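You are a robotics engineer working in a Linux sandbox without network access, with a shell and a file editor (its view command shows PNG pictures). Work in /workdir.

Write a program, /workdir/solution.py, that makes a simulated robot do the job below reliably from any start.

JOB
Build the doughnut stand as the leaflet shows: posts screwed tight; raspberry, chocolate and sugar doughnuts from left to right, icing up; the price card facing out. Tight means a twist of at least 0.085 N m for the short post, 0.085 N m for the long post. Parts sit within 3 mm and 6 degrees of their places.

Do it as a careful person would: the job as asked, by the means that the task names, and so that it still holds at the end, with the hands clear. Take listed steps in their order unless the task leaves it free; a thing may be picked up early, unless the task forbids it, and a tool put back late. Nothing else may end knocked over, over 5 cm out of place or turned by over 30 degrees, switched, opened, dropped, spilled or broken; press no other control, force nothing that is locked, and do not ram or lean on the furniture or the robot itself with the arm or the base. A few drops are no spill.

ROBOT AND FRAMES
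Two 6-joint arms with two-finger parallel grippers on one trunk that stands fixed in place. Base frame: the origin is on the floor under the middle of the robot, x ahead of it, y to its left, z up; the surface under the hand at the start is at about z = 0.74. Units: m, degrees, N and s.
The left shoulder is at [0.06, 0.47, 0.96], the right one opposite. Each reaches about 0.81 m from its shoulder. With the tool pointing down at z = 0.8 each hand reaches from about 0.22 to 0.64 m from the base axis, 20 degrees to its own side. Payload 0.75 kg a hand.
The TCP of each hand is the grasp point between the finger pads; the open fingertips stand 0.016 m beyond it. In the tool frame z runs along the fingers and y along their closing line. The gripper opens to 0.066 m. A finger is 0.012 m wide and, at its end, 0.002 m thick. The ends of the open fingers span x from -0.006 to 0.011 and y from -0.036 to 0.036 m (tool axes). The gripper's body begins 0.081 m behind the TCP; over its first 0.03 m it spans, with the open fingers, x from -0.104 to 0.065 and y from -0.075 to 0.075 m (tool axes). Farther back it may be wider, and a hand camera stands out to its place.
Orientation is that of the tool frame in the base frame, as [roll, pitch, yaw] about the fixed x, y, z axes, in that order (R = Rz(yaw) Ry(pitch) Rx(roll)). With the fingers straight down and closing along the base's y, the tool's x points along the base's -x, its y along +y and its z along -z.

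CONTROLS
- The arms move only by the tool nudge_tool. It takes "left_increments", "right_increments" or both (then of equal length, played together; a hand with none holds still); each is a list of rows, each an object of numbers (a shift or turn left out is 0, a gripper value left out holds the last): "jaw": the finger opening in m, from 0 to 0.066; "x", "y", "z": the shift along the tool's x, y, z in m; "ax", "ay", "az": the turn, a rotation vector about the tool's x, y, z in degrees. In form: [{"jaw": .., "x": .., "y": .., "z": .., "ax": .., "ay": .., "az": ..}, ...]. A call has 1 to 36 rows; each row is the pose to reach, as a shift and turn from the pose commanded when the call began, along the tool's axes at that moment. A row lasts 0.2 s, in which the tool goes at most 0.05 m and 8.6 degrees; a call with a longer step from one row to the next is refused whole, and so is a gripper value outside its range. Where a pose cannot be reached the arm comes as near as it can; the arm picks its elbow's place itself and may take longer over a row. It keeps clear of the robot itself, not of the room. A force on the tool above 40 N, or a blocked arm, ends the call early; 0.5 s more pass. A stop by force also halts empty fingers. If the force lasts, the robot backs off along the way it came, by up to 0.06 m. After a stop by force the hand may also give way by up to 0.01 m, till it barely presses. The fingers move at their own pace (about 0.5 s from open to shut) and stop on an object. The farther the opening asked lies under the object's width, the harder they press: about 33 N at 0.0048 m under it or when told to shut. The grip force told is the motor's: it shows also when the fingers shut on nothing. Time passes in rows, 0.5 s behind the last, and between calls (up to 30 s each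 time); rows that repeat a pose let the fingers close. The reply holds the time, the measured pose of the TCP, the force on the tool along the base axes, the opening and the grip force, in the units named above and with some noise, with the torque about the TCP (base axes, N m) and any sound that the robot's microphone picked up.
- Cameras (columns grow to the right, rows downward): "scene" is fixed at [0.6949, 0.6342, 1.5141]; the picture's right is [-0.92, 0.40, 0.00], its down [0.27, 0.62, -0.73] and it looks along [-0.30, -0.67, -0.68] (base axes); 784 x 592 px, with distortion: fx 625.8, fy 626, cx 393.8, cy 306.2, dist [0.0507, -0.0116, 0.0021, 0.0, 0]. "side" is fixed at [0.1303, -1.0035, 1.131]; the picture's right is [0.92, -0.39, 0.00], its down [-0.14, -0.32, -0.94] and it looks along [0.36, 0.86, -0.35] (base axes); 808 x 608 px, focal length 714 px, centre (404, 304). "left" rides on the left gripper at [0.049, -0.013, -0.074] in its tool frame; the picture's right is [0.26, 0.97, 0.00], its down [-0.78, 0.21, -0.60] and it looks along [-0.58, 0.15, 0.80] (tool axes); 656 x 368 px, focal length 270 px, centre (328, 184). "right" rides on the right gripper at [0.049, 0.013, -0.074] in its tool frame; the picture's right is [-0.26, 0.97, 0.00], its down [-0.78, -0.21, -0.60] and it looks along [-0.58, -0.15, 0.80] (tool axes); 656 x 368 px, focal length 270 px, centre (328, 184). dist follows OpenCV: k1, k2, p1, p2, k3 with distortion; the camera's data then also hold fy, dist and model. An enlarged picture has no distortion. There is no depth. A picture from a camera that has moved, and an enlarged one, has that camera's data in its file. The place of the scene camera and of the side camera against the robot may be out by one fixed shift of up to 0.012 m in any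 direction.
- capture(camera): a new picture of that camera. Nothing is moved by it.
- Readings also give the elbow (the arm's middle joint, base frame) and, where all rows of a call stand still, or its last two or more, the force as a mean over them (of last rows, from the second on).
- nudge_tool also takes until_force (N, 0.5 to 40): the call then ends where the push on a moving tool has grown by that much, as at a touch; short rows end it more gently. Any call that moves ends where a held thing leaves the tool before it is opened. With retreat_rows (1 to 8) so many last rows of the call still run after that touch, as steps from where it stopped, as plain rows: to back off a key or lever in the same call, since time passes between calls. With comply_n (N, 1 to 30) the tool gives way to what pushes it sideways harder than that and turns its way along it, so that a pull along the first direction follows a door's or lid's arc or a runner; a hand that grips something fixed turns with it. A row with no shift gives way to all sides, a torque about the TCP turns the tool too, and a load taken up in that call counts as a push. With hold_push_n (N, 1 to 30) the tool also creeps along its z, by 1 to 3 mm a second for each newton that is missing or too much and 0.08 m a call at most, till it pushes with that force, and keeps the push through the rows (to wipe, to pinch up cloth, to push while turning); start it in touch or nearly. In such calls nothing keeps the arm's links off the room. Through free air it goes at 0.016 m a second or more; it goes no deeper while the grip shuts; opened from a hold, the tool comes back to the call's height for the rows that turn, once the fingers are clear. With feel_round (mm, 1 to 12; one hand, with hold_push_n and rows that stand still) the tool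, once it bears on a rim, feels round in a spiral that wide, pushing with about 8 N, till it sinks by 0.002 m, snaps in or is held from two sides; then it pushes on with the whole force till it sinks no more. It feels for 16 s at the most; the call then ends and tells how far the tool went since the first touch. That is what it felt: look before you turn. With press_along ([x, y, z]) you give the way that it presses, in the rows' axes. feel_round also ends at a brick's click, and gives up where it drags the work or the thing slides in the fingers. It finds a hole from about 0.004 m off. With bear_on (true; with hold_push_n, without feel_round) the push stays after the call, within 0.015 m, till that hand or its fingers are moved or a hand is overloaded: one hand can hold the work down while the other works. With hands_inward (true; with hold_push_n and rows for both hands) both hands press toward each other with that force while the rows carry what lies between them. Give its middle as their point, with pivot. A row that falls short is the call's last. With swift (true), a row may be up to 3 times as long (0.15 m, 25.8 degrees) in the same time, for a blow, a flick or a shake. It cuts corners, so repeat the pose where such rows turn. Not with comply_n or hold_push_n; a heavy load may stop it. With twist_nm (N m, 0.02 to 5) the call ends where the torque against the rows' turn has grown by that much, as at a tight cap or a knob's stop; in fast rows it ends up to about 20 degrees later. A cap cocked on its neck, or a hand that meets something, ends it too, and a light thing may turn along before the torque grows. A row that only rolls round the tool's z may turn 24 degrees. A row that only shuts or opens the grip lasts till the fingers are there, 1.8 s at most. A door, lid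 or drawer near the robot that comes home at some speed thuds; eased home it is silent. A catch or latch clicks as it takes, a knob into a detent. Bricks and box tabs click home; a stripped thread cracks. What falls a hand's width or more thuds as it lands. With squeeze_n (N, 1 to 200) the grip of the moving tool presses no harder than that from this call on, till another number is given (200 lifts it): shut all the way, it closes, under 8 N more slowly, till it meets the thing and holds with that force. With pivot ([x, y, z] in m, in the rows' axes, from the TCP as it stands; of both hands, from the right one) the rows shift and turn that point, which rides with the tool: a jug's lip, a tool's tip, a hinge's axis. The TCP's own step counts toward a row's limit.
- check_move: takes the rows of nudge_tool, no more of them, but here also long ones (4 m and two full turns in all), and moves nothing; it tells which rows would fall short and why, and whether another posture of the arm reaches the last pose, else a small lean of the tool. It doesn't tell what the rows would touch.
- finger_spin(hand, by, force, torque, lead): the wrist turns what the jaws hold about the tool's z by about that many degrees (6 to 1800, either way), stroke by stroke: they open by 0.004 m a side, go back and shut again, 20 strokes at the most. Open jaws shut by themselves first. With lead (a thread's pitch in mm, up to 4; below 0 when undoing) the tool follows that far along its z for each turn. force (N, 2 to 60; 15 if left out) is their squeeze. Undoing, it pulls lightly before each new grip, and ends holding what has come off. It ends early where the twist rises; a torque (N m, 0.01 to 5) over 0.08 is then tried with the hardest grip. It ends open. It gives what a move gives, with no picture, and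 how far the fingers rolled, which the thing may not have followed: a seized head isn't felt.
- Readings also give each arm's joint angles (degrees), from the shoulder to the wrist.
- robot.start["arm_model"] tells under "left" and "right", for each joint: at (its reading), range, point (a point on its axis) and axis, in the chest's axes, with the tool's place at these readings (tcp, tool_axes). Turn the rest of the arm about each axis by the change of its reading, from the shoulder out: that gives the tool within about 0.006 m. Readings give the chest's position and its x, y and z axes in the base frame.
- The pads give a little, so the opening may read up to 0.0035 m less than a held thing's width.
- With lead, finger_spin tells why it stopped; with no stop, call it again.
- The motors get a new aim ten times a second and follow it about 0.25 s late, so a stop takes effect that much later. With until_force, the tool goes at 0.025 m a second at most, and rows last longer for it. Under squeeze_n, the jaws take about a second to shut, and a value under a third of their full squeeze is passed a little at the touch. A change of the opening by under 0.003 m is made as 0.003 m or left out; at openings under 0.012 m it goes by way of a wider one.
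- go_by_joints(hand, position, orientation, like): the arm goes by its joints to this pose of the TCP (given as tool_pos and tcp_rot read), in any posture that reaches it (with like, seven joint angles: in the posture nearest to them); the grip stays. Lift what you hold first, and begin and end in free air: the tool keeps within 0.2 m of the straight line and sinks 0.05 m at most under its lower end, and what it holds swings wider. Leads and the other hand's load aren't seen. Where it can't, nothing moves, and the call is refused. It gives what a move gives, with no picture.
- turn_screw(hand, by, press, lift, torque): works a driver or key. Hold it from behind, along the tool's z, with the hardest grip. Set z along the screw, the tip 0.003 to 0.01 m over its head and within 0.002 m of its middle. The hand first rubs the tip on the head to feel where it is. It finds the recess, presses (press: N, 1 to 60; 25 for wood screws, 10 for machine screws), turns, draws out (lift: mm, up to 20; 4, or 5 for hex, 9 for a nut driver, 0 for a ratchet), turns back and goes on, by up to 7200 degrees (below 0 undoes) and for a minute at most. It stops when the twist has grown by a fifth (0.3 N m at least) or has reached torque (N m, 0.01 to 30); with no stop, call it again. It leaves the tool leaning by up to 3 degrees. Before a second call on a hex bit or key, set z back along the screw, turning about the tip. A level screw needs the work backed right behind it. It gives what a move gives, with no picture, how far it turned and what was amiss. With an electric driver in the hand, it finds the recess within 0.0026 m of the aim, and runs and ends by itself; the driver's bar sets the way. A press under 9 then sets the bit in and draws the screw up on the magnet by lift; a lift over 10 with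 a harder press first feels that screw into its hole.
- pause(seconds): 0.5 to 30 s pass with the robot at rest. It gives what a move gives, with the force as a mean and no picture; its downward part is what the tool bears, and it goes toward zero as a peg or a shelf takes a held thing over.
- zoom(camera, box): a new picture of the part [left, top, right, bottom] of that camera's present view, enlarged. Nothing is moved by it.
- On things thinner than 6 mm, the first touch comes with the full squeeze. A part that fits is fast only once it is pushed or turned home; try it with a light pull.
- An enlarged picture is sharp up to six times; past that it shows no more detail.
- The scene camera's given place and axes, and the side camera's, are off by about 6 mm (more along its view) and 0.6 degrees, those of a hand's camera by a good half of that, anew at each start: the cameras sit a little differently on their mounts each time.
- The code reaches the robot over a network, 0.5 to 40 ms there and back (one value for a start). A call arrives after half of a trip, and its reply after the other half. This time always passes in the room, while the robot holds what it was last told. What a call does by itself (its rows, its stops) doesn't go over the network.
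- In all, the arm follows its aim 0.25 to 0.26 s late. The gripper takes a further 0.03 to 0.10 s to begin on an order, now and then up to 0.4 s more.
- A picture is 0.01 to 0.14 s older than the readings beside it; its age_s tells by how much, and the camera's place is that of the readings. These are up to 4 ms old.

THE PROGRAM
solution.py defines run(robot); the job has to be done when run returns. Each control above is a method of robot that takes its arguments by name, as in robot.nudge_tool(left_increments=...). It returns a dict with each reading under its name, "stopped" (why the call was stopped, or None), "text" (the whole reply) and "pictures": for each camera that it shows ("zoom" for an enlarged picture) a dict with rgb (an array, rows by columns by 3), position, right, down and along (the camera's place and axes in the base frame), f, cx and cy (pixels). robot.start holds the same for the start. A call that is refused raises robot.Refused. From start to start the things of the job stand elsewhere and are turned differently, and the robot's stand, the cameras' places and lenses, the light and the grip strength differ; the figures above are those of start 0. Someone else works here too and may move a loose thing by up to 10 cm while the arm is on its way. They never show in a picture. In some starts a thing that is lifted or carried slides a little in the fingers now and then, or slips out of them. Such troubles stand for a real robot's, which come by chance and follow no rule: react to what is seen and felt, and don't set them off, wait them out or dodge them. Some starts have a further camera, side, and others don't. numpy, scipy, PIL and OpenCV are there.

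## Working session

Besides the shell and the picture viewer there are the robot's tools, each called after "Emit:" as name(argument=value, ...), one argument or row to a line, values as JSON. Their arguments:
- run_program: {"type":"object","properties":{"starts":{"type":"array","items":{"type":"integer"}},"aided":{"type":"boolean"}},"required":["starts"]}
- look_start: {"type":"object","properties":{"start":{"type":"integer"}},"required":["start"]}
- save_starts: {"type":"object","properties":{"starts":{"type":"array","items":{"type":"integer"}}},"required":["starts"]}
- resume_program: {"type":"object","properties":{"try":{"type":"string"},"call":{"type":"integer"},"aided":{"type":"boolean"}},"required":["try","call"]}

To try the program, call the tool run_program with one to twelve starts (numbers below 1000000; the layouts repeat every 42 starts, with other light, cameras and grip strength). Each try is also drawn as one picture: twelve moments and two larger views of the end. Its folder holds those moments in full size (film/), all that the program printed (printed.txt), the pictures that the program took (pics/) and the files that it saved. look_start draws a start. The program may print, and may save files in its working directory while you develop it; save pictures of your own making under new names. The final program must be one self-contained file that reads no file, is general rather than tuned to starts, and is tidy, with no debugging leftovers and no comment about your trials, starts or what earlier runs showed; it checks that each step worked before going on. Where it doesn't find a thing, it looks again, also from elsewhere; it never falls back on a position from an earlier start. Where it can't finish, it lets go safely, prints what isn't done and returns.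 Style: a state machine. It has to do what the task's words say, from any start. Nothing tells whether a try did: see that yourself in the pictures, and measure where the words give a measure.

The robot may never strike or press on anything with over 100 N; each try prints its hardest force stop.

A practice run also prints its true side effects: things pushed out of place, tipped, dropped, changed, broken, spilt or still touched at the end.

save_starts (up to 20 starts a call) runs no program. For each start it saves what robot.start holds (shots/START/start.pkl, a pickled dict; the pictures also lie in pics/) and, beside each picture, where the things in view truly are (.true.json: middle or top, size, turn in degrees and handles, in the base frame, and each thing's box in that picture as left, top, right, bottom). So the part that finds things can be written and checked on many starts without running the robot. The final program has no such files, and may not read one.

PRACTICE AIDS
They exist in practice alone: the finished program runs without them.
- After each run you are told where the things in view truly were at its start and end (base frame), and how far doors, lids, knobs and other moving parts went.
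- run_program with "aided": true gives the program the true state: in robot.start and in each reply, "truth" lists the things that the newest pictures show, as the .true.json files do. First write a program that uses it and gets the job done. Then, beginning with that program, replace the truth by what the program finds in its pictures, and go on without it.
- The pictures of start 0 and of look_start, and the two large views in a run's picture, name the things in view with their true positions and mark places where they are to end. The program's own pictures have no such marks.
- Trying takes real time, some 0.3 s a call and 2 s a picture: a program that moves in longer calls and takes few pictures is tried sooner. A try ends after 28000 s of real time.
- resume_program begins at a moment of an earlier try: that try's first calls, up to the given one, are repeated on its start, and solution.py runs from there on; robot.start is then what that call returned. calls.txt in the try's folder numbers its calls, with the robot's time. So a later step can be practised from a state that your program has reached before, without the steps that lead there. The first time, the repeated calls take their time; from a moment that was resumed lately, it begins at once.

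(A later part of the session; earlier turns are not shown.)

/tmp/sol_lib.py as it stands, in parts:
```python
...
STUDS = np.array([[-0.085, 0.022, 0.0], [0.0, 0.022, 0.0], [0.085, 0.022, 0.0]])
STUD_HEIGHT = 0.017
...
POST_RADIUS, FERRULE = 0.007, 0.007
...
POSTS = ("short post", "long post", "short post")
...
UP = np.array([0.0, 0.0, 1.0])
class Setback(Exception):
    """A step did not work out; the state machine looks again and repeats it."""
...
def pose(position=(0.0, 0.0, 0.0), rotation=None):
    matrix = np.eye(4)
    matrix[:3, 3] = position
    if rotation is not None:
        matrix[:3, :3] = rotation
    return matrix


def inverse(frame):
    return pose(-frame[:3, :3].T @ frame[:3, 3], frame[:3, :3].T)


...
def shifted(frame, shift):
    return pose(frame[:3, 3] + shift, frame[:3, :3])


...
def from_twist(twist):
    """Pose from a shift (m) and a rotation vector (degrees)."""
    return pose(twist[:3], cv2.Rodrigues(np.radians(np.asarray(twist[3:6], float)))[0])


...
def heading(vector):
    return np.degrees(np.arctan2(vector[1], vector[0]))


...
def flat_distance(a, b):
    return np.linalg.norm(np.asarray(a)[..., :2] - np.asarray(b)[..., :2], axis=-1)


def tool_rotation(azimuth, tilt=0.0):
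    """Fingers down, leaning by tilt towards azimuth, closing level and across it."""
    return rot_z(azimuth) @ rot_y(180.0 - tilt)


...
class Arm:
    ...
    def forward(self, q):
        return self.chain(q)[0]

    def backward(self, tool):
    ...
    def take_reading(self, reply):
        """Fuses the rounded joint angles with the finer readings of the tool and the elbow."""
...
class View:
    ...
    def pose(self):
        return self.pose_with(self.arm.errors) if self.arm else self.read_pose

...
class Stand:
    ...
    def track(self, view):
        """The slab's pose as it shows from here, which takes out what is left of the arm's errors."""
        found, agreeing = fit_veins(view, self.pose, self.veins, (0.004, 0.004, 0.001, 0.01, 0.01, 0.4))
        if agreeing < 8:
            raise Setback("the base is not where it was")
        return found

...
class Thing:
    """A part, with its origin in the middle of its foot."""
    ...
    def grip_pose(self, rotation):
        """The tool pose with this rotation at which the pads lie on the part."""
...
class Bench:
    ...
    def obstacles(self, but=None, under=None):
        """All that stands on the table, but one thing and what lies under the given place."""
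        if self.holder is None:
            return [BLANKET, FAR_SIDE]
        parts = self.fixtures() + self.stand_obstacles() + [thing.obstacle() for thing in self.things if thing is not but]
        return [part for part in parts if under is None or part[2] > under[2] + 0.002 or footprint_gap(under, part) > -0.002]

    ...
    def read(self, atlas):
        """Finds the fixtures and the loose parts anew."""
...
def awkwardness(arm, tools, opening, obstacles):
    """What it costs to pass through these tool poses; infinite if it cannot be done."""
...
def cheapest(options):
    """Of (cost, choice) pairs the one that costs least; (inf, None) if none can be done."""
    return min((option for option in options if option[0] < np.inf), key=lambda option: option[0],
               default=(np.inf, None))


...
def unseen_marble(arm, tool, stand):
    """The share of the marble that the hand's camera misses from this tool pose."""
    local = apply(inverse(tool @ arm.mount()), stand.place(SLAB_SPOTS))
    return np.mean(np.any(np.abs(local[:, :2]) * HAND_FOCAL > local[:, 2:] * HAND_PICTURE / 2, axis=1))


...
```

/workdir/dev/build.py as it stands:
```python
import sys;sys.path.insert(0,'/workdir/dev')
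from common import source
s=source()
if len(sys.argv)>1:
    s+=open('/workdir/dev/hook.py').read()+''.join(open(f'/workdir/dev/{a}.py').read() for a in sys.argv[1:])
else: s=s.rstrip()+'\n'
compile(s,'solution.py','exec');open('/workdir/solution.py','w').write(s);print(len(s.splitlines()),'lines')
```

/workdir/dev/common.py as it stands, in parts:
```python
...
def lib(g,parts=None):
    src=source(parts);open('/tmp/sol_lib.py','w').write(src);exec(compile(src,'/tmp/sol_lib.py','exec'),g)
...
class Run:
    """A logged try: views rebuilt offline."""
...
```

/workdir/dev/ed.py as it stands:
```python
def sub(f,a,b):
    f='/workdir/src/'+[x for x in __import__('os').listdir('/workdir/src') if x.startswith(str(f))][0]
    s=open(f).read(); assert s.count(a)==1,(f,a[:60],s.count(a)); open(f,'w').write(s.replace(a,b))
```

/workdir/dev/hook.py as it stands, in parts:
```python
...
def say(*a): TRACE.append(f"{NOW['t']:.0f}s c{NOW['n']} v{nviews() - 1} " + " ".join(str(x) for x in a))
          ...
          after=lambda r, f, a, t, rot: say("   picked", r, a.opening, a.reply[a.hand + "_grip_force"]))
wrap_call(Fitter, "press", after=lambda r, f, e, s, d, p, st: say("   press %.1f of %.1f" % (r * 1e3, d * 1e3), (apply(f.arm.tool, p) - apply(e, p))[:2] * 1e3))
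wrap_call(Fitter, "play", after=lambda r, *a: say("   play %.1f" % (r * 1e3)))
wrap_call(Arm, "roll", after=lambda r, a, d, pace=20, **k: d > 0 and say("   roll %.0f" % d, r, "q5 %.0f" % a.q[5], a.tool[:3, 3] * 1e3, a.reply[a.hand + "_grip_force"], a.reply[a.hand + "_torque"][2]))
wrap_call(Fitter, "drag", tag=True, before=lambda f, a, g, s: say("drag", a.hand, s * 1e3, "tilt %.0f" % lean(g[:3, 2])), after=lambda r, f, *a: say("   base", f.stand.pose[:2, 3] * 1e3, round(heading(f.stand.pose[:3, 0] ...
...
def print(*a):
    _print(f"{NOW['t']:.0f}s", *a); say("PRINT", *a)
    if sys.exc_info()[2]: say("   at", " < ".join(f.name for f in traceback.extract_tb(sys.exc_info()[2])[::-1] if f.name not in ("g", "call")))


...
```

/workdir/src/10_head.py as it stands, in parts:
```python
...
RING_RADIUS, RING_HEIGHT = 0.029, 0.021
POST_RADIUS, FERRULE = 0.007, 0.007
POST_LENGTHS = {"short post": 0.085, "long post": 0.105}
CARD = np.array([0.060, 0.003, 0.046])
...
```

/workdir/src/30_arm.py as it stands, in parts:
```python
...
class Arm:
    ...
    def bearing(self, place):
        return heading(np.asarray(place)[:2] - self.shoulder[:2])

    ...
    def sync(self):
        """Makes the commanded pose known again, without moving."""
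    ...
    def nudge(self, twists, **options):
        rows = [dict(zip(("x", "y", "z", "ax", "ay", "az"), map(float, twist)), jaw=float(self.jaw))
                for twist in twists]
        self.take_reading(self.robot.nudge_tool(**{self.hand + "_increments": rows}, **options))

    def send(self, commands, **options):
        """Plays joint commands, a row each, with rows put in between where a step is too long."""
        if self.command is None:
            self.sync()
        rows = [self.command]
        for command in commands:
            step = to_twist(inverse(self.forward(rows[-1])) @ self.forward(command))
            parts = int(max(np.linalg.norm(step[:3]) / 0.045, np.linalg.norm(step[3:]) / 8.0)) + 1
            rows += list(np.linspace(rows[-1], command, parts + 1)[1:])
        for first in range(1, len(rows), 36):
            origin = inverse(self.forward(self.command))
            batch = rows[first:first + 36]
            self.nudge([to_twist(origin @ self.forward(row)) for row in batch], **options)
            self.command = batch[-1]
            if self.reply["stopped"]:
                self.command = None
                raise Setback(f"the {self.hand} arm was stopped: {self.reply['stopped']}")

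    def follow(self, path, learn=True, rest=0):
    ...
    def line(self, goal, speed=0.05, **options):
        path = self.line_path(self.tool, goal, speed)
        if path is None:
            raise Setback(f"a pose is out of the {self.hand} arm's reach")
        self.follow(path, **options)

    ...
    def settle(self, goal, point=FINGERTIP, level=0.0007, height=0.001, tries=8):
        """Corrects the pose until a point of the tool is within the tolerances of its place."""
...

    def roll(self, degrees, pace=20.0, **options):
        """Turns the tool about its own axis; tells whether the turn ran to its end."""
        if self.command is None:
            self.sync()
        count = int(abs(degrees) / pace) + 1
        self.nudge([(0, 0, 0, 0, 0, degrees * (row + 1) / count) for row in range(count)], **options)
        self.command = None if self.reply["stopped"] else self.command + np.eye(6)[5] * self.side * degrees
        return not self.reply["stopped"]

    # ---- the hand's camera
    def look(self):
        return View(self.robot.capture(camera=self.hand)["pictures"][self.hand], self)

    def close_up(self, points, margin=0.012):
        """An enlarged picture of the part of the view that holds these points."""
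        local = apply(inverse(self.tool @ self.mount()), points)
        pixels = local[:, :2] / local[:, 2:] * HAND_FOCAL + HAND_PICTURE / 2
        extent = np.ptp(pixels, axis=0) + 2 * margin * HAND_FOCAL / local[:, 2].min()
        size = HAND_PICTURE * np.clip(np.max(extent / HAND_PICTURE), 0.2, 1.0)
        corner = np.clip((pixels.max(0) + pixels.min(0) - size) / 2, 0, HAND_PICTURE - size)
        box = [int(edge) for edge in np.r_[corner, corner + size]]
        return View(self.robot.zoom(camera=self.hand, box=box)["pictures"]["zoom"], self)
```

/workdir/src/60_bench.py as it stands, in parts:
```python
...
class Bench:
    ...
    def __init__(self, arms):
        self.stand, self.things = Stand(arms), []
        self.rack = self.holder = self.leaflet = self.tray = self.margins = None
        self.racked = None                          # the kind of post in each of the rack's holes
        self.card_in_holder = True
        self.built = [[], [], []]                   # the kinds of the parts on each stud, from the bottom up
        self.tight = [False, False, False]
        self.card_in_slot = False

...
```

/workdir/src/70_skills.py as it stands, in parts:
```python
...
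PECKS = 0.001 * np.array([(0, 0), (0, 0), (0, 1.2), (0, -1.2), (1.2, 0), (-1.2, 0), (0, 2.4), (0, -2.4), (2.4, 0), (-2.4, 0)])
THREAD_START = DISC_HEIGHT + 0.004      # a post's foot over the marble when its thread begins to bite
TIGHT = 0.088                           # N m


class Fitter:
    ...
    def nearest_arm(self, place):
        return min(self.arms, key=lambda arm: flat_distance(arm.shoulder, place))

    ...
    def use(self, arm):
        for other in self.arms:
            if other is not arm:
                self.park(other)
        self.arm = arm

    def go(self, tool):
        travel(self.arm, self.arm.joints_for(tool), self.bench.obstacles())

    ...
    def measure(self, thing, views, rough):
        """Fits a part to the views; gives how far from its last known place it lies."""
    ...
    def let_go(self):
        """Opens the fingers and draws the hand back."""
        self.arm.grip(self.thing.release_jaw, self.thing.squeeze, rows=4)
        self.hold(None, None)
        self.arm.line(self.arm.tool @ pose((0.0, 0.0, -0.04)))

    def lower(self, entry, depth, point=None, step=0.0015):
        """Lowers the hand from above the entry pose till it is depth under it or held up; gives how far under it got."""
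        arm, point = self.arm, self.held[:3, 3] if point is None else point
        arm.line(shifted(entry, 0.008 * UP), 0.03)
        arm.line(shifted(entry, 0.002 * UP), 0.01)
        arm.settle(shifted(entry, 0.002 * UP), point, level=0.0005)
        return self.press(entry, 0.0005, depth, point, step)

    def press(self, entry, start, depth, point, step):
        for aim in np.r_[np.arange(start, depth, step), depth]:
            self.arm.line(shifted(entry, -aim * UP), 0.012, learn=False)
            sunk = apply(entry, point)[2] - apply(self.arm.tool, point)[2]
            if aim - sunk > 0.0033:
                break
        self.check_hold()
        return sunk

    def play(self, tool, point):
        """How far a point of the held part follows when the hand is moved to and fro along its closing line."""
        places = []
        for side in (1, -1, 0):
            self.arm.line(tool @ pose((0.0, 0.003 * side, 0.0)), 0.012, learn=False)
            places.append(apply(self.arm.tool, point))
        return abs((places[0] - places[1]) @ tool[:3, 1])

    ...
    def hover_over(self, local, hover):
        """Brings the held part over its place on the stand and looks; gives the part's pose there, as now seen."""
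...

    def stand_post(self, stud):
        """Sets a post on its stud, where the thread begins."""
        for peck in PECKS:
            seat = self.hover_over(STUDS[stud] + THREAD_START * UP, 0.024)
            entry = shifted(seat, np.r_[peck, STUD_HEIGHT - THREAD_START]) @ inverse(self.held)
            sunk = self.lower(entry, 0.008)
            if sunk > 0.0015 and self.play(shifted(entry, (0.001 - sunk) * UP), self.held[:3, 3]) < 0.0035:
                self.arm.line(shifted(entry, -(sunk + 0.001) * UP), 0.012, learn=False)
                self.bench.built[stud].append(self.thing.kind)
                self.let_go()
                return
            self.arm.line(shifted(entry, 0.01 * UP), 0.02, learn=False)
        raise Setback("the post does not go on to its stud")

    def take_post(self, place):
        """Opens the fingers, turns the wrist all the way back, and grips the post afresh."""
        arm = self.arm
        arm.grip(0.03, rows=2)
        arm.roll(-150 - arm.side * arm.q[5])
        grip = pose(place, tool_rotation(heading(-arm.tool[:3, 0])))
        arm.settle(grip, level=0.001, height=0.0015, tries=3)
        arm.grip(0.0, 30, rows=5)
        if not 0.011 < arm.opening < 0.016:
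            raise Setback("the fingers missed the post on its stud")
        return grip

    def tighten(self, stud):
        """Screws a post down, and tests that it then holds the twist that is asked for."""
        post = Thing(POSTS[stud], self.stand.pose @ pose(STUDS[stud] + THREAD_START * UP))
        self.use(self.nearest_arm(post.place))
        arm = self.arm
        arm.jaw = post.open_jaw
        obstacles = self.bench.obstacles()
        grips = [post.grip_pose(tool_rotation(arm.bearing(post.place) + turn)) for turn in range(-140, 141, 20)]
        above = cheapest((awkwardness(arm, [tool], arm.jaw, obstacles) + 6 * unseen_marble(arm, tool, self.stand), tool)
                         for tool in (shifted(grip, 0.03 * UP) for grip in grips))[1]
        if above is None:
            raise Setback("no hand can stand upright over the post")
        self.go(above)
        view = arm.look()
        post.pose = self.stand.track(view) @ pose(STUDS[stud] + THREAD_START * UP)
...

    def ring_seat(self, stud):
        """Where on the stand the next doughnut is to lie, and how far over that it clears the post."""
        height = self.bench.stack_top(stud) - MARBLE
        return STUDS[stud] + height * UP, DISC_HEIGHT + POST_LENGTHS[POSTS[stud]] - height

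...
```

View /workdir/start0/pics/000_scene.png

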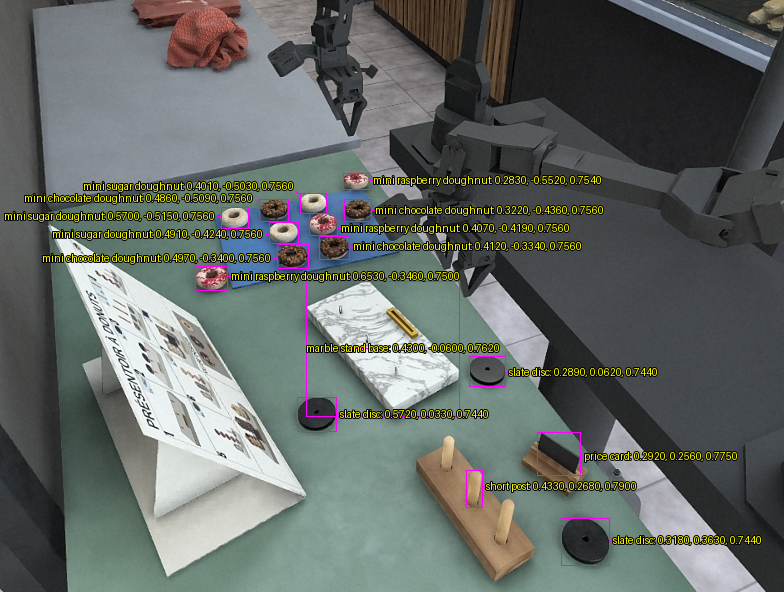

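```bash
cd /workdir && ls runs | tail -8; ls runs/021*; sed -n 1,400p runs/021*/trace.txt | awk 'NR>60' | cut -c1-150 | head -150
```

```text
020_start12
020_start13
020_start18
020_start19
020_start2
020_start23
020_start28
021_start1
calls.txt
film
film.png
log.pkl
pics
printed.txt
solution.py
trace.txt
361s c253 v56    veins 123 [-0.3  0.3  0.1 -0.2]
361s c253 v56    fit long post held [ 1.   0.5  0.1  0.2 -0.7  0. ] s1.00
370s c264 v56    press -3.4 of 8.0 [ 3.3 -2.6]
373s c267 v57    veins 119 [-0.4  0.1  0.  -0.2]
373s c267 v57    fit long post held [-0.7  0.5  0.3  0.5  0.6  0. ] s1.00
380s c275 v57    press 0.1 of 8.0 [ 2.1 -1.8]
383s c278 v58    veins 121 [-0.1  0.2 -0.  -0.2]
383s c278 v58    fit long post held [ 0.7 -0.5 -0.6 -0.6 -0.7 -0. ] s0.99
390s c286 v58    press 0.9 of 8.0 [ 1.1 -0.4]
393s c289 v59    veins 124 [-0.2  0.2 -0.2 -0.2]
393s c289 v59    fit long post held [-1.6  1.9 -1.1  0.8  0.8  0. ] s0.99
402s c300 v59    press -3.4 of 8.0 [ 2.6 -2.1]
405s c303 v60    veins 123 [-0.3  0.3 -0.1 -0.2]
405s c303 v60    fit long post held [ 0.9 -1.4  1.  -0.6 -0.4  0. ] s0.99
414s c314 v60    press -3.7 of 8.0 [ 2.  -3.7]
416s c317 v61    veins 120 [ 0.   0.1  0.1 -0.2]
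416s c317 v61    fit long post held [ 2.3 -3.2  1.2 -1.6 -1.2  0. ] s0.95
426s c328 v61    press -3.2 of 8.0 [ 1.9 -3.3]
428s c331 v62    veins 98 [-0.2  0.1 -0.3 -0.2]
428s c331 v62    fit long post held [ 1.  -7.2  0.1 -5.1 -1.   0. ] s1.00
437s c342 v62    press -2.9 of 8.0 [ 2.5 -1.7]
438s c343 v62 PRINT Setback in POSTS: the post does not go on to its stud
438s c343 v62    at stand_post < posts < work
442s c345 v62 find_base
445s c347 v63    veins 63 [-0.1 -0.8 -1.5  0. ]
445s c347 v63 stand_post 1
449s c349 v64    veins 46 [-0.9 -0.4  0.1 -0.1]
449s c349 v64    fit long post held [-0.6 -3.4  0.7 -2.2  0.4  0. ] s0.97
458s c360 v64    press -2.8 of 8.0 [ 1.9 -0.8]
461s c363 v65    veins 45 [-1.1 -0.5  0.1 -0. ]
461s c363 v65    fit long post held [ 0.2 -3.6  0.5 -2.  -0.   0. ] s0.99
470s c373 v65    press -2.9 of 8.0 [ 2.6 -2.4]
472s c376 v66    veins 33 [-0.8 -0.4 -0.1 -0. ]
472s c376 v66    fit long post held [ 1.6 -2.3 -0.  -1.9 -1.2  0. ] s0.98
478s c382 v66    press -2.8 of 8.0 [ 3.4 -1.5]
480s c385 v67    veins 36 [-1.  -0.5  0.2 -0. ]
480s c385 v67    fit long post held [ 0.9 -5.5  1.2 -2.6 -0.1  0. ] s0.97
490s c396 v67    press -2.9 of 8.0 [ 3.7 -1.3]
492s c399 v68    veins 32 [-1.1 -0.3  0.3 -0.1]
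492s c399 v68    fit long post held [ 0.2 -5.9  0.6 -4.8 -0.7  0. ] s1.00
499s c407 v68    press -2.3 of 8.0 [ 3.2 -1.7]
502s c410 v69    veins 33 [-1.4  0.   0.6 -0.1]
502s c410 v69    fit long post held [ 1.8 -6.2 -0.1 -4.3 -1.2  0. ] s0.99
507s c415 v69    press -1.5 of 8.0 [ 2.5 -1.7]
510s c418 v70    veins 30 [-1.4 -0.4  0.1  0. ]
510s c418 v70    fit long post held [ 0.1 -3.5  0.4 -2.2 -0.1  0. ] s1.00
519s c430 v70    press -2.2 of 8.0 [ 1.9 -1.1]
522s c433 v71    veins 29 [-1.1 -0.4 -0.  -0.1]
522s c433 v71    fit long post held [ 0.5 -3.5  0.3 -1.9 -0.2  0. ] s1.00
534s c447 v71    press 2.3 of 8.0 [0.  2.3]
536s c450 v71    play 0.0
540s c453 v71 tighten 1
543s c455 v72    veins 91 [-0.7  0.1  0.7 -0. ]
543s c455 v72    fit long post  [-0.4  2.   2.8  1.6 -0.5  0. ] s0.91
557s c464 v72    roll 300 True q5 -151 [435.4 151.6 877.4] 28.5 0.05
570s c472 v72    roll 300 True q5 -150 [435.  151.5 876.3] 28.9 0.05
584s c479 v72    roll 300 True q5 -150 [434.8 151.6 874.7] 29.3 0.08
599s c487 v72    roll 300 True q5 -150 [434.6 151.6 874.3] 29.1 0.13
612s c493 v72    roll 300 False q5 -138 [435.3 151.5 873. ] 28.8 -0.1
622s c499 v72    roll 40 True q5 109 [436.7 153.9 874.3] 28.7 0.19
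631s c503 v72    roll 24 True q5 125 [436.  151.2 874.7] 28.8 0.11
637s c509 v72    roll 300 False q5 108 [436.9 154.7 873.1] 29.4 -0.14
646s c517 v72    roll 40 True q5 109 [436.4 153.9 874.2] 29.2 0.17
656s c521 v72    roll 24 True q5 126 [435.9 152.1 874.4] 29.0 0.15
665s c528 v72    roll 300 True q5 -150 [441.5 152.  872.4] 29.2 0.06
681s c535 v72    roll 300 True q5 -150 [443.3 151.7 872.8] 29.4 0.07
690s c541 v72    roll 300 False q5 107 [436.1 152.6 874.3] 28.2 -0.15
697s c546 v72    roll 40 True q5 109 [436.  152.2 874.7] 28.4 0.17
705s c550 v72    roll 24 True q5 125 [435.9 153.2 875.1] 28.9 0.15
717s c555 v72    roll 300 True q5 -150 [435.5 151.6 871.5] 28.9 0.1
720s c557 v72 PRINT Setback in POSTS: the post does not come tight
720s c557 v72    at tighten < posts < work
724s c560 v72 survey
780s c598 v90 find_base
784s c600 v91    veins 106 [ 0.9  0.8 -0.8 -0.2]
784s c600 v91 bench {'disc': 0, 'card': 1, 'raspberry': 3, 'chocolate': 4, 'sugar': 3, 'short post': 2, 'long post': 0} [None, 'short post', 'short po
784s c600 v91 tighten 1
796s c603 v92    veins 87 [-0.7 -0.   0.4  0. ]
796s c603 v92    fit long post  [-0.3  1.9 -0.8  1.2 -0.5  0. ] s0.94
811s c609 v92    roll 300 True q5 -150 [441.8 151.5 875.9] 29.2 0.17
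822s c617 v92    roll 300 False q5 106 [435.5 150.7 876.4] 29.4 -0.14
831s c625 v92    roll 40 True q5 110 [435.7 151.4 876.7] 29.0 0.18
841s c630 v92    roll 24 False q5 131 [435.6 152.8 875.4] 29.0 -0.02
844s c633 v92 pick left short post [636.4 336.6 748. ] tilt 10 az -10
855s c637 v94    fit short post  [ 1.2 -0.4  2.7  0.   0.3  0. ] s0.93
856s c639 v95    fit short post  [ 0.1  0.4  0.2  0.4 -0.1  0. ] s0.92
863s c644 v95    picked True 0.0125 29.4
863s c644 v95 stand_post 0
868s c646 v96    veins 41 [-1.   0.6 -0.6 -0.1]
868s c646 v96    fit short post held [-0.4 -0.8  1.7  1.5 -0.1 -0. ] s0.97
877s c655 v96    press 1.6 of 8.0 [-1.1 -0.2]
880s c658 v96    play 0.5
883s c661 v96 tighten 0
886s c663 v97    veins 63 [-0.9  1.2  0.1 -0.2]
886s c663 v97    fit short post  [-0.4  0.8  0.8  1.1 -0.5 -0. ] s1.00
898s c669 v97    roll 300 True q5 -150 [355.3 120.6 856.9] 29.4 0.1
910s c675 v97    roll 300 True q5 -150 [355.5 120.4 855.4] 29.1 0.09
921s c681 v97    roll 300 True q5 -150 [355.7 120.5 854.7] 29.1 0.09
936s c687 v97    roll 300 True q5 -150 [355.1 120.8 853.7] 28.5 0.07
950s c693 v97    roll 300 True q5 -150 [357.1 120.2 852.4] 29.3 0.17
964s c699 v97    roll 300 True q5 -150 [357.6 120.2 851.3] 28.9 0.12
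978s c705 v97    roll 300 True q5 -149 [363.1 120.1 852.4] 29.1 0.15
989s c712 v97    roll 300 False q5 82 [355.4 121.3 852.6] 29.0 -0.12
996s c718 v97    roll 40 True q5 110 [355.7 121.  852.5] 29.4 0.12
1007s c723 v97    roll 24 True q5 127 [356.1 122.3 853.3] 29.2 0.18
1018s c729 v97    roll 300 True q5 -150 [358.4 121.5 851.3] 29.3 0.16
1033s c735 v97    roll 300 True q5 -149 [358.1 121.3 851.4] 28.6 0.16
1035s c737 v97 PRINT Setback in POSTS: the post does not come tight
1035s c737 v97    at tighten < posts < work
1040s c740 v97 survey
1097s c778 v115 find_base
1100s c780 v116    veins 105 [ 0.9  0.7 -0.8 -0.2]
1100s c780 v116 bench {'disc': 0, 'card': 1, 'raspberry': 3, 'chocolate': 4, 'sugar': 3, 'short post': 1, 'long post': 0} [None, None, 'short post'] b
1100s c780 v116 tighten 0
1113s c783 v117    veins 62 [-0.6  0.8  0.1 -0. ]
1113s c783 v117    fit short post  [-0.5  0.7 -1.8  0.3 -0.6  0. ] s0.99
1127s c789 v117 STOP stopped in row 16 (left hand): the held thing left the tool; the commanded pose is now the measured one
1127s c789 v117    roll 300 False q5 -132 [370.3 128.2 856.9] 22.9 -0.01
1138s c796 v117 PRINT Setback in POSTS: the fingers missed the post on its stud
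1138s c796 v117    at take_post < tighten < posts < work
1142s c799 v117 survey
1194s c836 v135 find_base
1198s c838 v136    veins 103 [ 1.4  0.7 -1.2 -0.2]
1198s c838 v136 bench {'disc': 0, 'card': 1, 'raspberry': 3, 'chocolate': 4, 'sugar': 3, 'short post': 1, 'long post': 0} [None, None, 'short post'] b
1198s c838 v136 tighten 0
1211s c841 v137    veins 48 [-0.8  0.5  0.2 -0. ]
1211s c841 v137    fit short post  [-0.8  0.5 -1.8  0.1 -0.5  0. ] s1.00
1226s c847 v137 STOP stopped in row 16 (left hand): the held thing left the tool; the commanded pose is now the measured one
1226s c847 v137    roll 300 False q5 -150 [376.4 100.9 857.4] 22.6 -0.02
1236s c854 v137 PRINT Setback in POSTS: the fingers missed the post on its stud
1236s c854 v137    at take_post < tighten < posts < work
```

```bash
cd /workdir/dev && cat > t20.py <<'EOF'
from common import *
lib(globals())
r=Run('021',globals())
a=r.arms['left']
cmd=None
for c in r.calls:
    kw=c['kw'];rep=c['reply']
    if c['name']=='go_by_joints' and kw['hand']=='left':
        cmd=pose(kw['position'],Rotation.from_euler('xyz',kw['orientation'],degrees=True).as_matrix())
    elif c['name']=='nudge_tool' and 'left_increments' in kw and cmd is not None:
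        row=kw['left_increments'][-1];tw=[row[k] for k in('x','y','z','ax','ay','az')]
        if rep['stopped']:
            a.take_reading(rep);cmd=a.forward(a.q); 
            if 455<c['n']<860:print(c['n'],'stop',rep['stopped'][:90],rep['left_torque'])
            continue
        cmd=cmd@from_twist(tw);a.take_reading(rep)
        if 455<c['n']<740 and abs(tw[5])>10:
            qc=a.backward(cmd)
            print(c['n'],'az %.0f'%tw[5],'jaw',row['jaw'],'lag',(a.q-qc+180)%360-180,'tq',rep['left_torque'],'F',rep['left_force'])
EOF
python3 t20.py | cut -c1-170; sed -n 1,5p ../runs/021*/calls.txt
```

```text
458 az -196 jaw 0.03 lag [ 0.05  1.25  0.49  0.01  0.17 -0.83] tq [0.01, -0.05, -0.11] F [-1.2, 0.5, -1.5]
464 az 300 jaw 0.0 lag [ 0.47  0.29  0.05 -0.02  0.08  0.72] tq [0.18, -0.06, 0.05] F [-2.0, -1.4, 4.6]
466 az -301 jaw 0.03 lag [ 0.04  1.3   0.5  -0.15  0.02 -0.44] tq [0.02, 0.04, -0.04] F [2.1, -1.3, 0.9]
472 az 300 jaw 0.0 lag [ 0.62  0.27  0.12 -0.05  0.03  0.93] tq [-0.1, -0.03, 0.05] F [-2.3, 1.3, 3.1]
474 az -300 jaw 0.03 lag [ 0.    1.45  0.43 -0.15  0.1  -0.41] tq [-0.02, -0.04, -0.05] F [-0.4, -0.2, -1.0]
479 az 300 jaw 0.0 lag [ 0.35  1.13  0.21 -0.06 -0.05  0.77] tq [0.09, 0.1, 0.08] F [2.3, -2.5, 2.6]
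481 az -300 jaw 0.03 lag [ 0.12  1.18  0.47 -0.19 -0.09 -0.47] tq [0.02, 0.05, -0.05] F [-0.2, -1.1, -0.6]
487 az 300 jaw 0.0 lag [0.56 0.29 0.14 0.01 0.04 0.72] tq [0.07, 0.21, 0.13] F [-0.6, -1.9, 8.9]
489 az -301 jaw 0.03 lag [-0.1   1.29  0.34 -0.09 -0.22 -0.73] tq [0.02, 0.02, -0.03] F [1.8, -1.9, -0.7]
493 stop stopped in row 16 (left hand): the torque grew by the amount asked; the commanded pose is  [0.1, 0.01, -0.1]
496 az -288 jaw 0.03 lag [ 0.06  1.09  0.6   0.09 -0.22 -0.9 ] tq [0.02, -0.05, -0.02] F [2.8, -1.8, 0.7]
499 az 40 jaw 0.0 lag [-0.17  1.13  0.52  0.01 -0.09  0.32] tq [0.03, -0.29, 0.19] F [-0.7, -0.4, -0.6]
501 az -41 jaw 0.03 lag [ 0.03  1.17  0.47  0.06 -0.06 -0.85] tq [0.01, 0.02, -0.07] F [1.3, -0.9, -0.1]
503 az 24 jaw 0.0 lag [ 0.03  1.19  0.45  0.24 -0.15  0.52] tq [0.04, 0.0, 0.11] F [0.7, -1.1, 0.7]
505 az -25 jaw 0.03 lag [ 0.    1.18  0.47  0.13  0.1  -0.61] tq [0.0, -0.05, -0.06] F [-1.2, 0.7, -0.1]
509 stop stopped in row 3 (left hand): the torque grew by the amount asked; the commanded pose is n [-0.01, -0.07, -0.14]
512 az -41 jaw 0.03 lag [ 0.03  1.2   0.55  0.08 -0.06 -0.88] tq [-0.03, -0.03, -0.02] F [0.3, 0.0, -0.2]
517 az 40 jaw 0.0 lag [-0.09  1.23  0.46 -0.2   0.31  0.64] tq [0.0, -0.29, 0.17] F [-2.6, 2.4, -5.0]
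519 az -41 jaw 0.03 lag [ 0.01  1.23  0.44 -0.02  0.09 -0.8 ] tq [-0.03, 0.01, -0.07] F [-1.5, 1.2, -1.1]
521 az 24 jaw 0.0 lag [ 0.09  1.2   0.46 -0.01 -0.16  0.79] tq [-0.05, -0.06, 0.15] F [0.4, -1.2, -0.8]
523 az -25 jaw 0.03 lag [ 0.02  1.21  0.48  0.08 -0.05 -0.58] tq [0.0, -0.04, -0.05] F [-0.3, 1.0, -1.1]
528 az 300 jaw 0.0 lag [-0.25  0.59  0.23 -0.08 -0.97  0.86] tq [0.11, -0.01, 0.06] F [5.4, -4.4, 0.3]
530 az -300 jaw 0.03 lag [ 0.03  1.22  0.5  -0.04 -0.03 -0.69] tq [0.06, 0.03, -0.06] F [0.9, -2.0, -0.3]
535 az 300 jaw 0.0 lag [-0.32  0.64  0.12 -0.15 -1.22  0.27] tq [0.04, -0.12, 0.07] F [5.5, -4.1, 0.4]
537 az -300 jaw 0.03 lag [ 0.1   1.13  0.56 -0.19 -0.06 -0.9 ] tq [-0.01, -0.01, -0.01] F [0.1, -0.8, 0.3]
541 stop stopped in row 3 (left hand): the torque grew by the amount asked; the commanded pose is n [0.05, 0.02, -0.15]
544 az -42 jaw 0.03 lag [ 0.01  1.11  0.58 -0.05 -0.22 -0.72] tq [0.0, -0.07, -0.07] F [-0.2, 0.4, -0.7]
546 az 40 jaw 0.0 lag [ 0.08  1.06  0.58  0.05 -0.04  0.72] tq [-0.02, -0.09, 0.17] F [-2.9, 1.1, -0.5]
548 az -41 jaw 0.03 lag [ 0.01  1.12  0.57 -0.08  0.1  -0.74] tq [-0.03, -0.07, -0.06] F [-2.3, 2.8, -0.5]
550 az 24 jaw 0.0 lag [-0.19  1.11  0.54  0.17 -0.02  0.22] tq [0.01, -0.13, 0.15] F [-1.2, 1.3, -0.2]
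552 az -25 jaw 0.03 lag [ 0.01  1.11  0.59  0.   -0.16 -0.51] tq [-0.01, 0.02, -0.06] F [2.5, -2.4, -1.0]
555 az 300 jaw 0.0 lag [-0.12  0.56  0.19  0.02 -0.07  0.6 ] tq [0.28, 0.08, 0.1] F [1.2, -0.9, 1.8]
561 az -171 jaw 0.04820000000000001 lag [ 0.2   1.34 -0.05 -0.05  0.02 -0.5 ] tq [0.02, -0.02, -0.06] F [4.5, 0.1, 0.9]
562 az -38 jaw 0.04820000000000001 lag [ 0.45  0.85  0.38 -0.1  -0.02 -0.13] tq [0.01, 0.03, -0.02] F [4.5, 1.0, 1.3]
568 az 21 jaw 0.04820000000000001 lag [-0.23  0.54  1.06  0.15  0.08  0.22] tq [0.05, 0.01, 0.0] F [-6.2, 1.8, -1.6]
572 az 13 jaw 0.04820000000000001 lag [-0.16  1.28 -0.17 -0.16  0.13  0.1 ] tq [0.02, -0.06, 0.04] F [4.2, -1.3, 0.4]
574 az 28 jaw 0.04820000000000001 lag [-0.13  0.42  0.97 -0.14  0.01  0.18] tq [-0.09, -0.02, 0.03] F [-3.7, 6.0, -2.8]
576 az -15 jaw 0.04820000000000001 lag [0.23 0.78 0.69 0.05 0.18 0.03] tq [-0.06, 0.04, 0.05] F [-6.0, 4.7, -2.7]
580 az -51 jaw 0.04820000000000001 lag [ 0.85  0.46  0.23 -0.1   0.04  0.76] tq [0.02, -0.04, 0.01] F [2.1, 1.4, 2.0]
602 az 101 jaw 0.036 lag [-0.18  0.29  1.27  0.04 -0.21  0.15] tq [-0.02, -0.05, 0.07] F [-4.0, 4.2, -0.3]
606 az -195 jaw 0.03 lag [ 0.13  1.21  0.53  0.01 -0.12 -0.7 ] tq [0.04, 0.02, -0.07] F [2.4, -2.2, -0.7]
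609 az 300 jaw 0.0 lag [ 0.16  0.58  0.28  0.03 -1.05  0.66] tq [0.06, 0.01, 0.17] F [3.3, -4.8, 0.6]
611 az -301 jaw 0.03 lag [ 0.15  1.21  0.49 -0.03  0.09 -0.61] tq [-0.01, -0.06, -0.11] F [-0.5, 0.7, -0.4]
617 stop stopped in row 3 (left hand): the torque grew by the amount asked; the commanded pose is n [0.01, -0.06, -0.14]
620 az -44 jaw 0.03 lag [ 0.12  1.14  0.54  0.06 -0.06 -0.92] tq [-0.03, -0.05, -0.07] F [-0.9, 0.4, -1.0]
625 az 40 jaw 0.0 lag [0.09 1.14 0.52 0.12 0.05 0.89] tq [-0.08, -0.03, 0.18] F [-0.8, 0.4, -0.1]
627 az -40 jaw 0.03 lag [ 0.07  1.15  0.51  0.03  0.14 -0.84] tq [0.01, -0.11, -0.07] F [0.0, -0.1, -0.4]
630 stop stopped in row 14 (left hand): the torque grew by the amount asked; the commanded pose is  [0.11, -0.03, -0.02]
634 az 159 jaw 0.036 lag [ 0.3   0.31  0.49 -0.05  0.17  0.23] tq [0.01, 0.08, 0.08] F [0.0, 0.7, 1.4]
636 az -53 jaw 0.036 lag [-0.32  0.63  0.88  0.04  0.09 -0.35] tq [0.04, -0.05, 0.0] F [-7.4, 1.7, -0.7]
645 az 29 jaw 0.0 lag [-0.21  0.63 -0.11  0.03  0.22 -0.25] tq [0.04, 0.04, -0.06] F [2.3, -1.4, 1.8]
662 az 30 jaw 0.036 lag [ 0.32  0.5   0.83 -0.19  0.21  0.35] tq [-0.06, -0.05, 0.0] F [-3.2, 4.0, -0.6]
666 az -175 jaw 0.03 lag [ 0.03  1.14  0.55  0.07  0.17 -0.91] tq [0.03, 0.05, -0.03] F [0.7, 0.0, -0.8]
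669 az 300 jaw 0.0 lag [-0.01  0.29  0.49 -0.03  0.29  0.64] tq [0.02, 0.09, 0.1] F [-3.1, 3.4, 5.2]
671 az -300 jaw 0.03 lag [ 0.03  1.1   0.52 -0.21 -0.39 -0.36] tq [0.05, 0.02, -0.07] F [2.9, -2.4, 0.3]
675 az 300 jaw 0.0 lag [0.26 0.43 0.37 0.05 0.16 0.65] tq [0.04, 0.01, 0.09] F [-2.3, 1.8, 1.5]
677 az -300 jaw 0.03 lag [ 0.02  1.08  0.44  0.06  0.16 -0.54] tq [-0.02, -0.03, -0.06] F [-1.0, 1.2, -1.3]
681 az 300 jaw 0.0 lag [0.25 0.41 0.38 0.06 0.35 0.72] tq [0.07, 0.12, 0.09] F [-1.8, 0.8, 8.9]
683 az -300 jaw 0.03 lag [ 0.01  1.06  0.49 -0.19 -0.11 -0.52] tq [0.02, 0.06, -0.05] F [0.9, -1.5, -1.1]
687 az 300 jaw 0.0 lag [ 0.05  0.29  0.17 -0.08  0.15  0.56] tq [0.03, 0.02, 0.07] F [-0.7, -0.2, 9.0]
689 az -300 jaw 0.03 lag [-0.01  1.09  0.47  0.07  0.06 -0.89] tq [0.05, 0.01, -0.05] F [0.7, -1.2, 0.4]
693 az 300 jaw 0.0 lag [ 0.09  0.44  0.49  0.15 -0.16  0.9 ] tq [0.06, 0.08, 0.17] F [-0.4, -1.4, 4.4]
695 az -301 jaw 0.03 lag [ 0.01  1.07  0.51  0.08 -0.08 -0.62] tq [-0.07, -0.01, -0.03] F [0.4, 0.3, 0.1]
699 az 300 jaw 0.0 lag [ 0.03  0.53  0.41  0.19 -0.15  0.86] tq [0.03, -0.03, 0.12] F [-1.3, 0.2, 0.9]
701 az -300 jaw 0.03 lag [-0.    1.09  0.51 -0.15 -0.19 -0.41] tq [-0.07, -0.02, -0.01] F [0.3, 0.0, -0.3]
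705 az 300 jaw 0.0 lag [-0.11  0.62  0.01 -0.06 -0.9   1.18] tq [0.01, -0.01, 0.15] F [3.7, -5.1, -0.8]
707 az -299 jaw 0.03 lag [-0.01  1.03  0.56  0.09 -0.23 -0.78] tq [0.06, 0.0, -0.07] F [1.7, -1.0, 0.4]
712 stop stopped in row 5 (left hand): the torque grew by the amount asked; the commanded pose is n [-0.01, 0.03, -0.12]
715 az -67 jaw 0.03 lag [ 0.    1.04  0.59 -0.   -0.02 -0.53] tq [-0.02, -0.04, -0.07] F [-1.1, 1.5, -1.0]
718 az 40 jaw 0.0 lag [0.11 1.01 0.71 0.22 0.02 0.49] tq [-0.03, -0.11, 0.12] F [-3.1, 0.9, 0.1]
720 az -41 jaw 0.03 lag [-0.03  1.07  0.54  0.19 -0.24 -0.83] tq [0.07, -0.02, -0.09] F [2.3, -2.9, -0.6]
723 az 24 jaw 0.0 lag [ 0.03  1.1   0.45 -0.01  0.19  0.81] tq [-0.05, -0.13, 0.18] F [-1.7, 1.2, 0.2]
725 az -24 jaw 0.03 lag [-0.    1.1   0.52  0.23 -0.08 -0.56] tq [-0.01, -0.06, -0.03] F [-0.1, -0.6, -1.3]
729 az 300 jaw 0.0 lag [ 0.16  0.47  0.53  0.1  -0.15  0.85] tq [0.08, 0.11, 0.16] F [0.4, -1.9, 1.9]
731 az -300 jaw 0.03 lag [ 0.02  1.1   0.55 -0.08 -0.2  -0.34] tq [0.0, 0.01, -0.06] F [0.5, -0.3, -1.0]
735 az 300 jaw 0.0 lag [ 0.24  1.05  0.23  0.   -0.45  0.74] tq [0.11, 0.08, 0.16] F [2.8, -4.0, 1.6]
789 stop stopped in row 16 (left hand): the held thing left the tool; the commanded pose is now the [0.03, 0.04, -0.01]
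847 stop stopped in row 16 (left hand): the held thing left the tool; the commanded pose is now the [0.01, 0.02, -0.02]
1 0.8 s go_by_joints
2 4.1 s nudge_tool
3 4.8 s go_by_joints
4 8.4 s nudge_tool
5 8.4 s capture
```

```bash
cd /workdir && grep -l finger_spin runs/*/calls.txt; grep -h -i "spin\|rolled\|twist" runs/0{09,10,11,12,13,14,15}*/printed.txt | cut -c1-420 | head -12; ls runs/021*/ ; cat runs/021*/printed.txt | tail -3; ls runs | head -30 | tr '\n' ' '
```

```text
runs/004_start0/calls.txt
runs/009_start21/calls.txt
runs/010_start21/calls.txt
runs/013_start21/calls.txt
runs/016_start4/calls.txt
fingers rolled: 533.0
strokes: 9 {'stopped': None, 't': 173.5, 'fingers rolled': 533.0, 'strokes': 9}
 {'stopped': None, 't': 238.6, 'fingers rolled': 480.0, 'strokes': 8}
 {'stopped': 'the twist at the wrist rose to the torque asked for', 't': 326.9, 'fingers rolled': 471.0, 'strokes': 10}
spun tool [455.43 116.46 862.09] open 0.0417 F [0.8, -0.1, -0.3] 0.0 the twist at the wrist rose to the torque asked for 
{'stopped': 'the jaws are shut, and hold nothing', 't': 199.5, 'fingers rolled': 0.0, 'strokes': 0}
{'stopped': 'the grip shut on nothing', 't': 472.3, 'fingers rolled': 223.0, 'strokes': 2}
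calls.txt
film
film.png
log.pkl
pics
printed.txt
solution.py
trace.txt
1138s Setback in POSTS: the fingers missed the post on its stud
1236s Setback in POSTS: the fingers missed the post on its stud
calls 855 t 1242.2 views 138 cpu 46
003_start0 004_start0 005_start0 005_start5 006_start5 007_start5 008_start21 009_start21 010_start21 011_start21 012_start21 013_start21 014_start4 015_start4 016_start4 017_start4 018_start21 019_start21 020_start1 020_start12 020_start13 020_start18 020_start19 020_start2 020_start23 020_start28 021_start1 
```

```bash
cd /workdir/dev && cat > e1.py <<'EOF'
from ed import sub
sub(10,'POST_RADIUS, FERRULE = 0.007, 0.007','POST_RADIUS, FERRULE = 0.007, 0.011')
sub(10,'"long post": 0.105','"long post": 0.106')
s=open('/workdir/src/70_skills.py').read()
a=s.index('    def stand_post(self, stud):');b=s.index('    def ring_seat(self, stud):')
s=s[:a]+'''    def stand_post(self, stud):
        """Sets a post on its stud, where the thread begins."""
        for peck in PECKS:
            seat = self.hover_over(STUDS[stud] + THREAD_START * UP, 0.024)
            entry = shifted(seat, np.r_[peck, STUD_HEIGHT - THREAD_START]) @ inverse(self.held)
            sunk = self.lower(entry, 0.008, give=0.0026)
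            if sunk > 0.0015 and self.play(shifted(entry, (0.0012 - sunk) * UP), self.held[:3, 3]) < 0.0035:
                self.arm.line(shifted(entry, -(sunk + 0.001) * UP), 0.012, learn=False)
                self.bench.built[stud].append(self.thing.kind)
                self.let_go()
                return
            self.arm.line(shifted(entry, 0.01 * UP), 0.02, learn=False)
        raise Setback("the post does not go on to its stud")

    def take_post(self, place):
        """Opens the fingers, turns the wrist back, and grips the post afresh; gives the grip and the wrist's own friction."""
        arm = self.arm
        arm.grip(0.03, rows=4)
        arm.settle(pose(place, tool_rotation(heading(-arm.tool[:3, 0]))), level=0.002, height=0.003, tries=2)
        arm.roll(-160 - arm.side * arm.q[5])
        friction = arm.roll(10)
        grip = pose(place, tool_rotation(heading(-arm.tool[:3, 0])))
        arm.settle(grip, level=0.001, height=0.0015, tries=3)
        arm.grip(0.0, POST_SQUEEZE, rows=5)
        if not 0.011 < arm.opening < 0.016:
            raise Setback("the fingers missed the post on its stud")
        return grip, friction

    def tighten(self, stud):
        """Screws a post down in strokes, till it withstands the twist that is asked for in three grips running."""
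        post = Thing(POSTS[stud], self.stand.pose @ pose(STUDS[stud] + THREAD_START * UP))
        self.use(self.nearest_arm(post.place))
        arm, bench = self.arm, self.bench
        arm.jaw, obstacles = post.open_jaw, bench.obstacles()
        grips = [post.grip_pose(tool_rotation(arm.bearing(post.place) + turn)) for turn in range(-140, 141, 20)]
        above = cheapest((awkwardness(arm, [tool], arm.jaw, obstacles) + 6 * unseen_marble(arm, tool, self.stand), tool)
                         for tool in (shifted(grip, 0.03 * UP) for grip in grips))[1]
        if above is None:
            raise Setback("no hand can stand upright over the post")
        self.go(above)
        view = arm.look()
        post.pose = self.stand.track(view) @ pose(STUDS[stud] + THREAD_START * UP)
        place = post.grip_pose(above[:3, :3])[:3, 3] - 0.005 * UP
        self.measure(post, [view], rough=True)
        arm.line(pose(place, above[:3, :3]), 0.03)
        frictions, withstood = [], 0
        for _ in range(30):
            grip, friction = self.take_post(place - min(bench.turns[stud], THREAD_TURNS) * THREAD_PITCH * UP)
            frictions.append(friction)
            arm.line(shifted(grip, -0.0015 * UP), 0.012, learn=False)
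            for bit in range(6):
                twist = arm.roll(50) - np.mean(frictions)
                bench.turns[stud] += 50 / 360
                seated = twist >= TIGHT and bench.turns[stud] > THREAD_TURNS - 0.5
                if seated or flat_distance(arm.tool[:3, 3], place) > 0.0025:
                    break
            withstood = withstood + 1 if seated and bit < 2 else 0
            if withstood >= 3 and bench.turns[stud] > THREAD_TURNS + 0.4:
                bench.tight[stud] = True
                break
        arm.grip(post.open_jaw, rows=4)
        arm.line(pose(place + 0.035 * UP, arm.tool[:3, :3]))
        if not bench.tight[stud]:
            raise Setback("the post does not come tight")

'''+s[b:]
open('/workdir/src/70_skills.py','w').write(s)
sub(70,'''TIGHT = 0.088                           # N m
''','''THREAD_TURNS, THREAD_PITCH = 4.0, 0.001
TIGHT, POST_SQUEEZE = 0.085, 30         # N m, N
''')
sub(70,'def lower(self, entry, depth, point=None, step=0.0015):','def lower(self, entry, depth, point=None, give=0.0033):')
sub(70,'return self.press(entry, 0.0005, depth, point, step)','return self.press(entry, 0.0005, depth, point, 0.0015, give)')
sub(70,'def press(self, entry, start, depth, point, step):','def press(self, entry, start, depth, point, step, give=0.0033):')
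sub(70,'if aim - sunk > 0.0033:','if aim - sunk > give:')
s=open('/workdir/src/30_arm.py').read()
a=s.index('    def roll(self');b=s.index("    # ---- the hand's camera")
s=s[:a]+'''    def roll(self, degrees):
        """Turns the tool about its own axis; gives the twist (N m) that the wrist then bears against that turn."""
        if self.command is None:
            self.sync()
        angles = np.linspace(0, degrees, int(abs(degrees) / 20) + 2)[1:]
        self.nudge([(0, 0, 0, 0, 0, angle) for angle in np.r_[angles, [degrees] * 4]])
        self.command = self.command + np.eye(6)[5] * self.side * degrees
        self.check_stop()
        return -np.sign(degrees) * self.tool[:3, 2] @ self.reply[self.hand + "_torque"]

'''+s[b:]
a=s.index('\n    def close_up(self')
s=s[:a]+'\n\n'
open('/workdir/src/30_arm.py','w').write(s)
sub(30,'''            if self.reply["stopped"]:
                self.command = None
                raise Setback(f"the {self.hand} arm was stopped: {self.reply['stopped']}")
''','''            self.check_stop()

    def check_stop(self):
        if self.reply["stopped"]:
            self.command = None
            raise Setback(f"the {self.hand} arm was stopped: {self.reply['stopped']}")
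''')
sub(60,'''        self.tight = [False, False, False]
''','''        self.turns = [0.0, 0.0, 0.0]                # how far each post has been turned
        self.tight = [False, False, False]
''')
h=open('hook.py').read()
h=h.replace('''after=lambda r, f, e, s, d, p, st: say("   press''','''after=lambda r, f, e, s, d, p, *a, **k: say("   press''')
h=h.replace('''d > 0 and say("   roll %.0f" % d, r, "q5 %.0f" % a.q[5], a.tool[:3, 3] * 1e3, a.reply[a.hand + "_grip_force"], a.reply[a.hand + "_torque"][2]))''','''d > 0 and say("   roll %.0f %.2f" % (d, r), a.tool[:3, 3] * 1e3, a.reply[a.hand + "_grip_force"]))''')
open('hook.py','w').write(h)
EOF
python3 e1.py && cd .. && python3 dev/build.py none && tail -c 300 src/30_arm.py | cat -A | tail -5
```

```text
2110 lines
    # ---- the hand's camera$
    def look(self):$
        return View(self.robot.capture(camera=self.hand)["pictures"][self.hand], self)$
$
$
```

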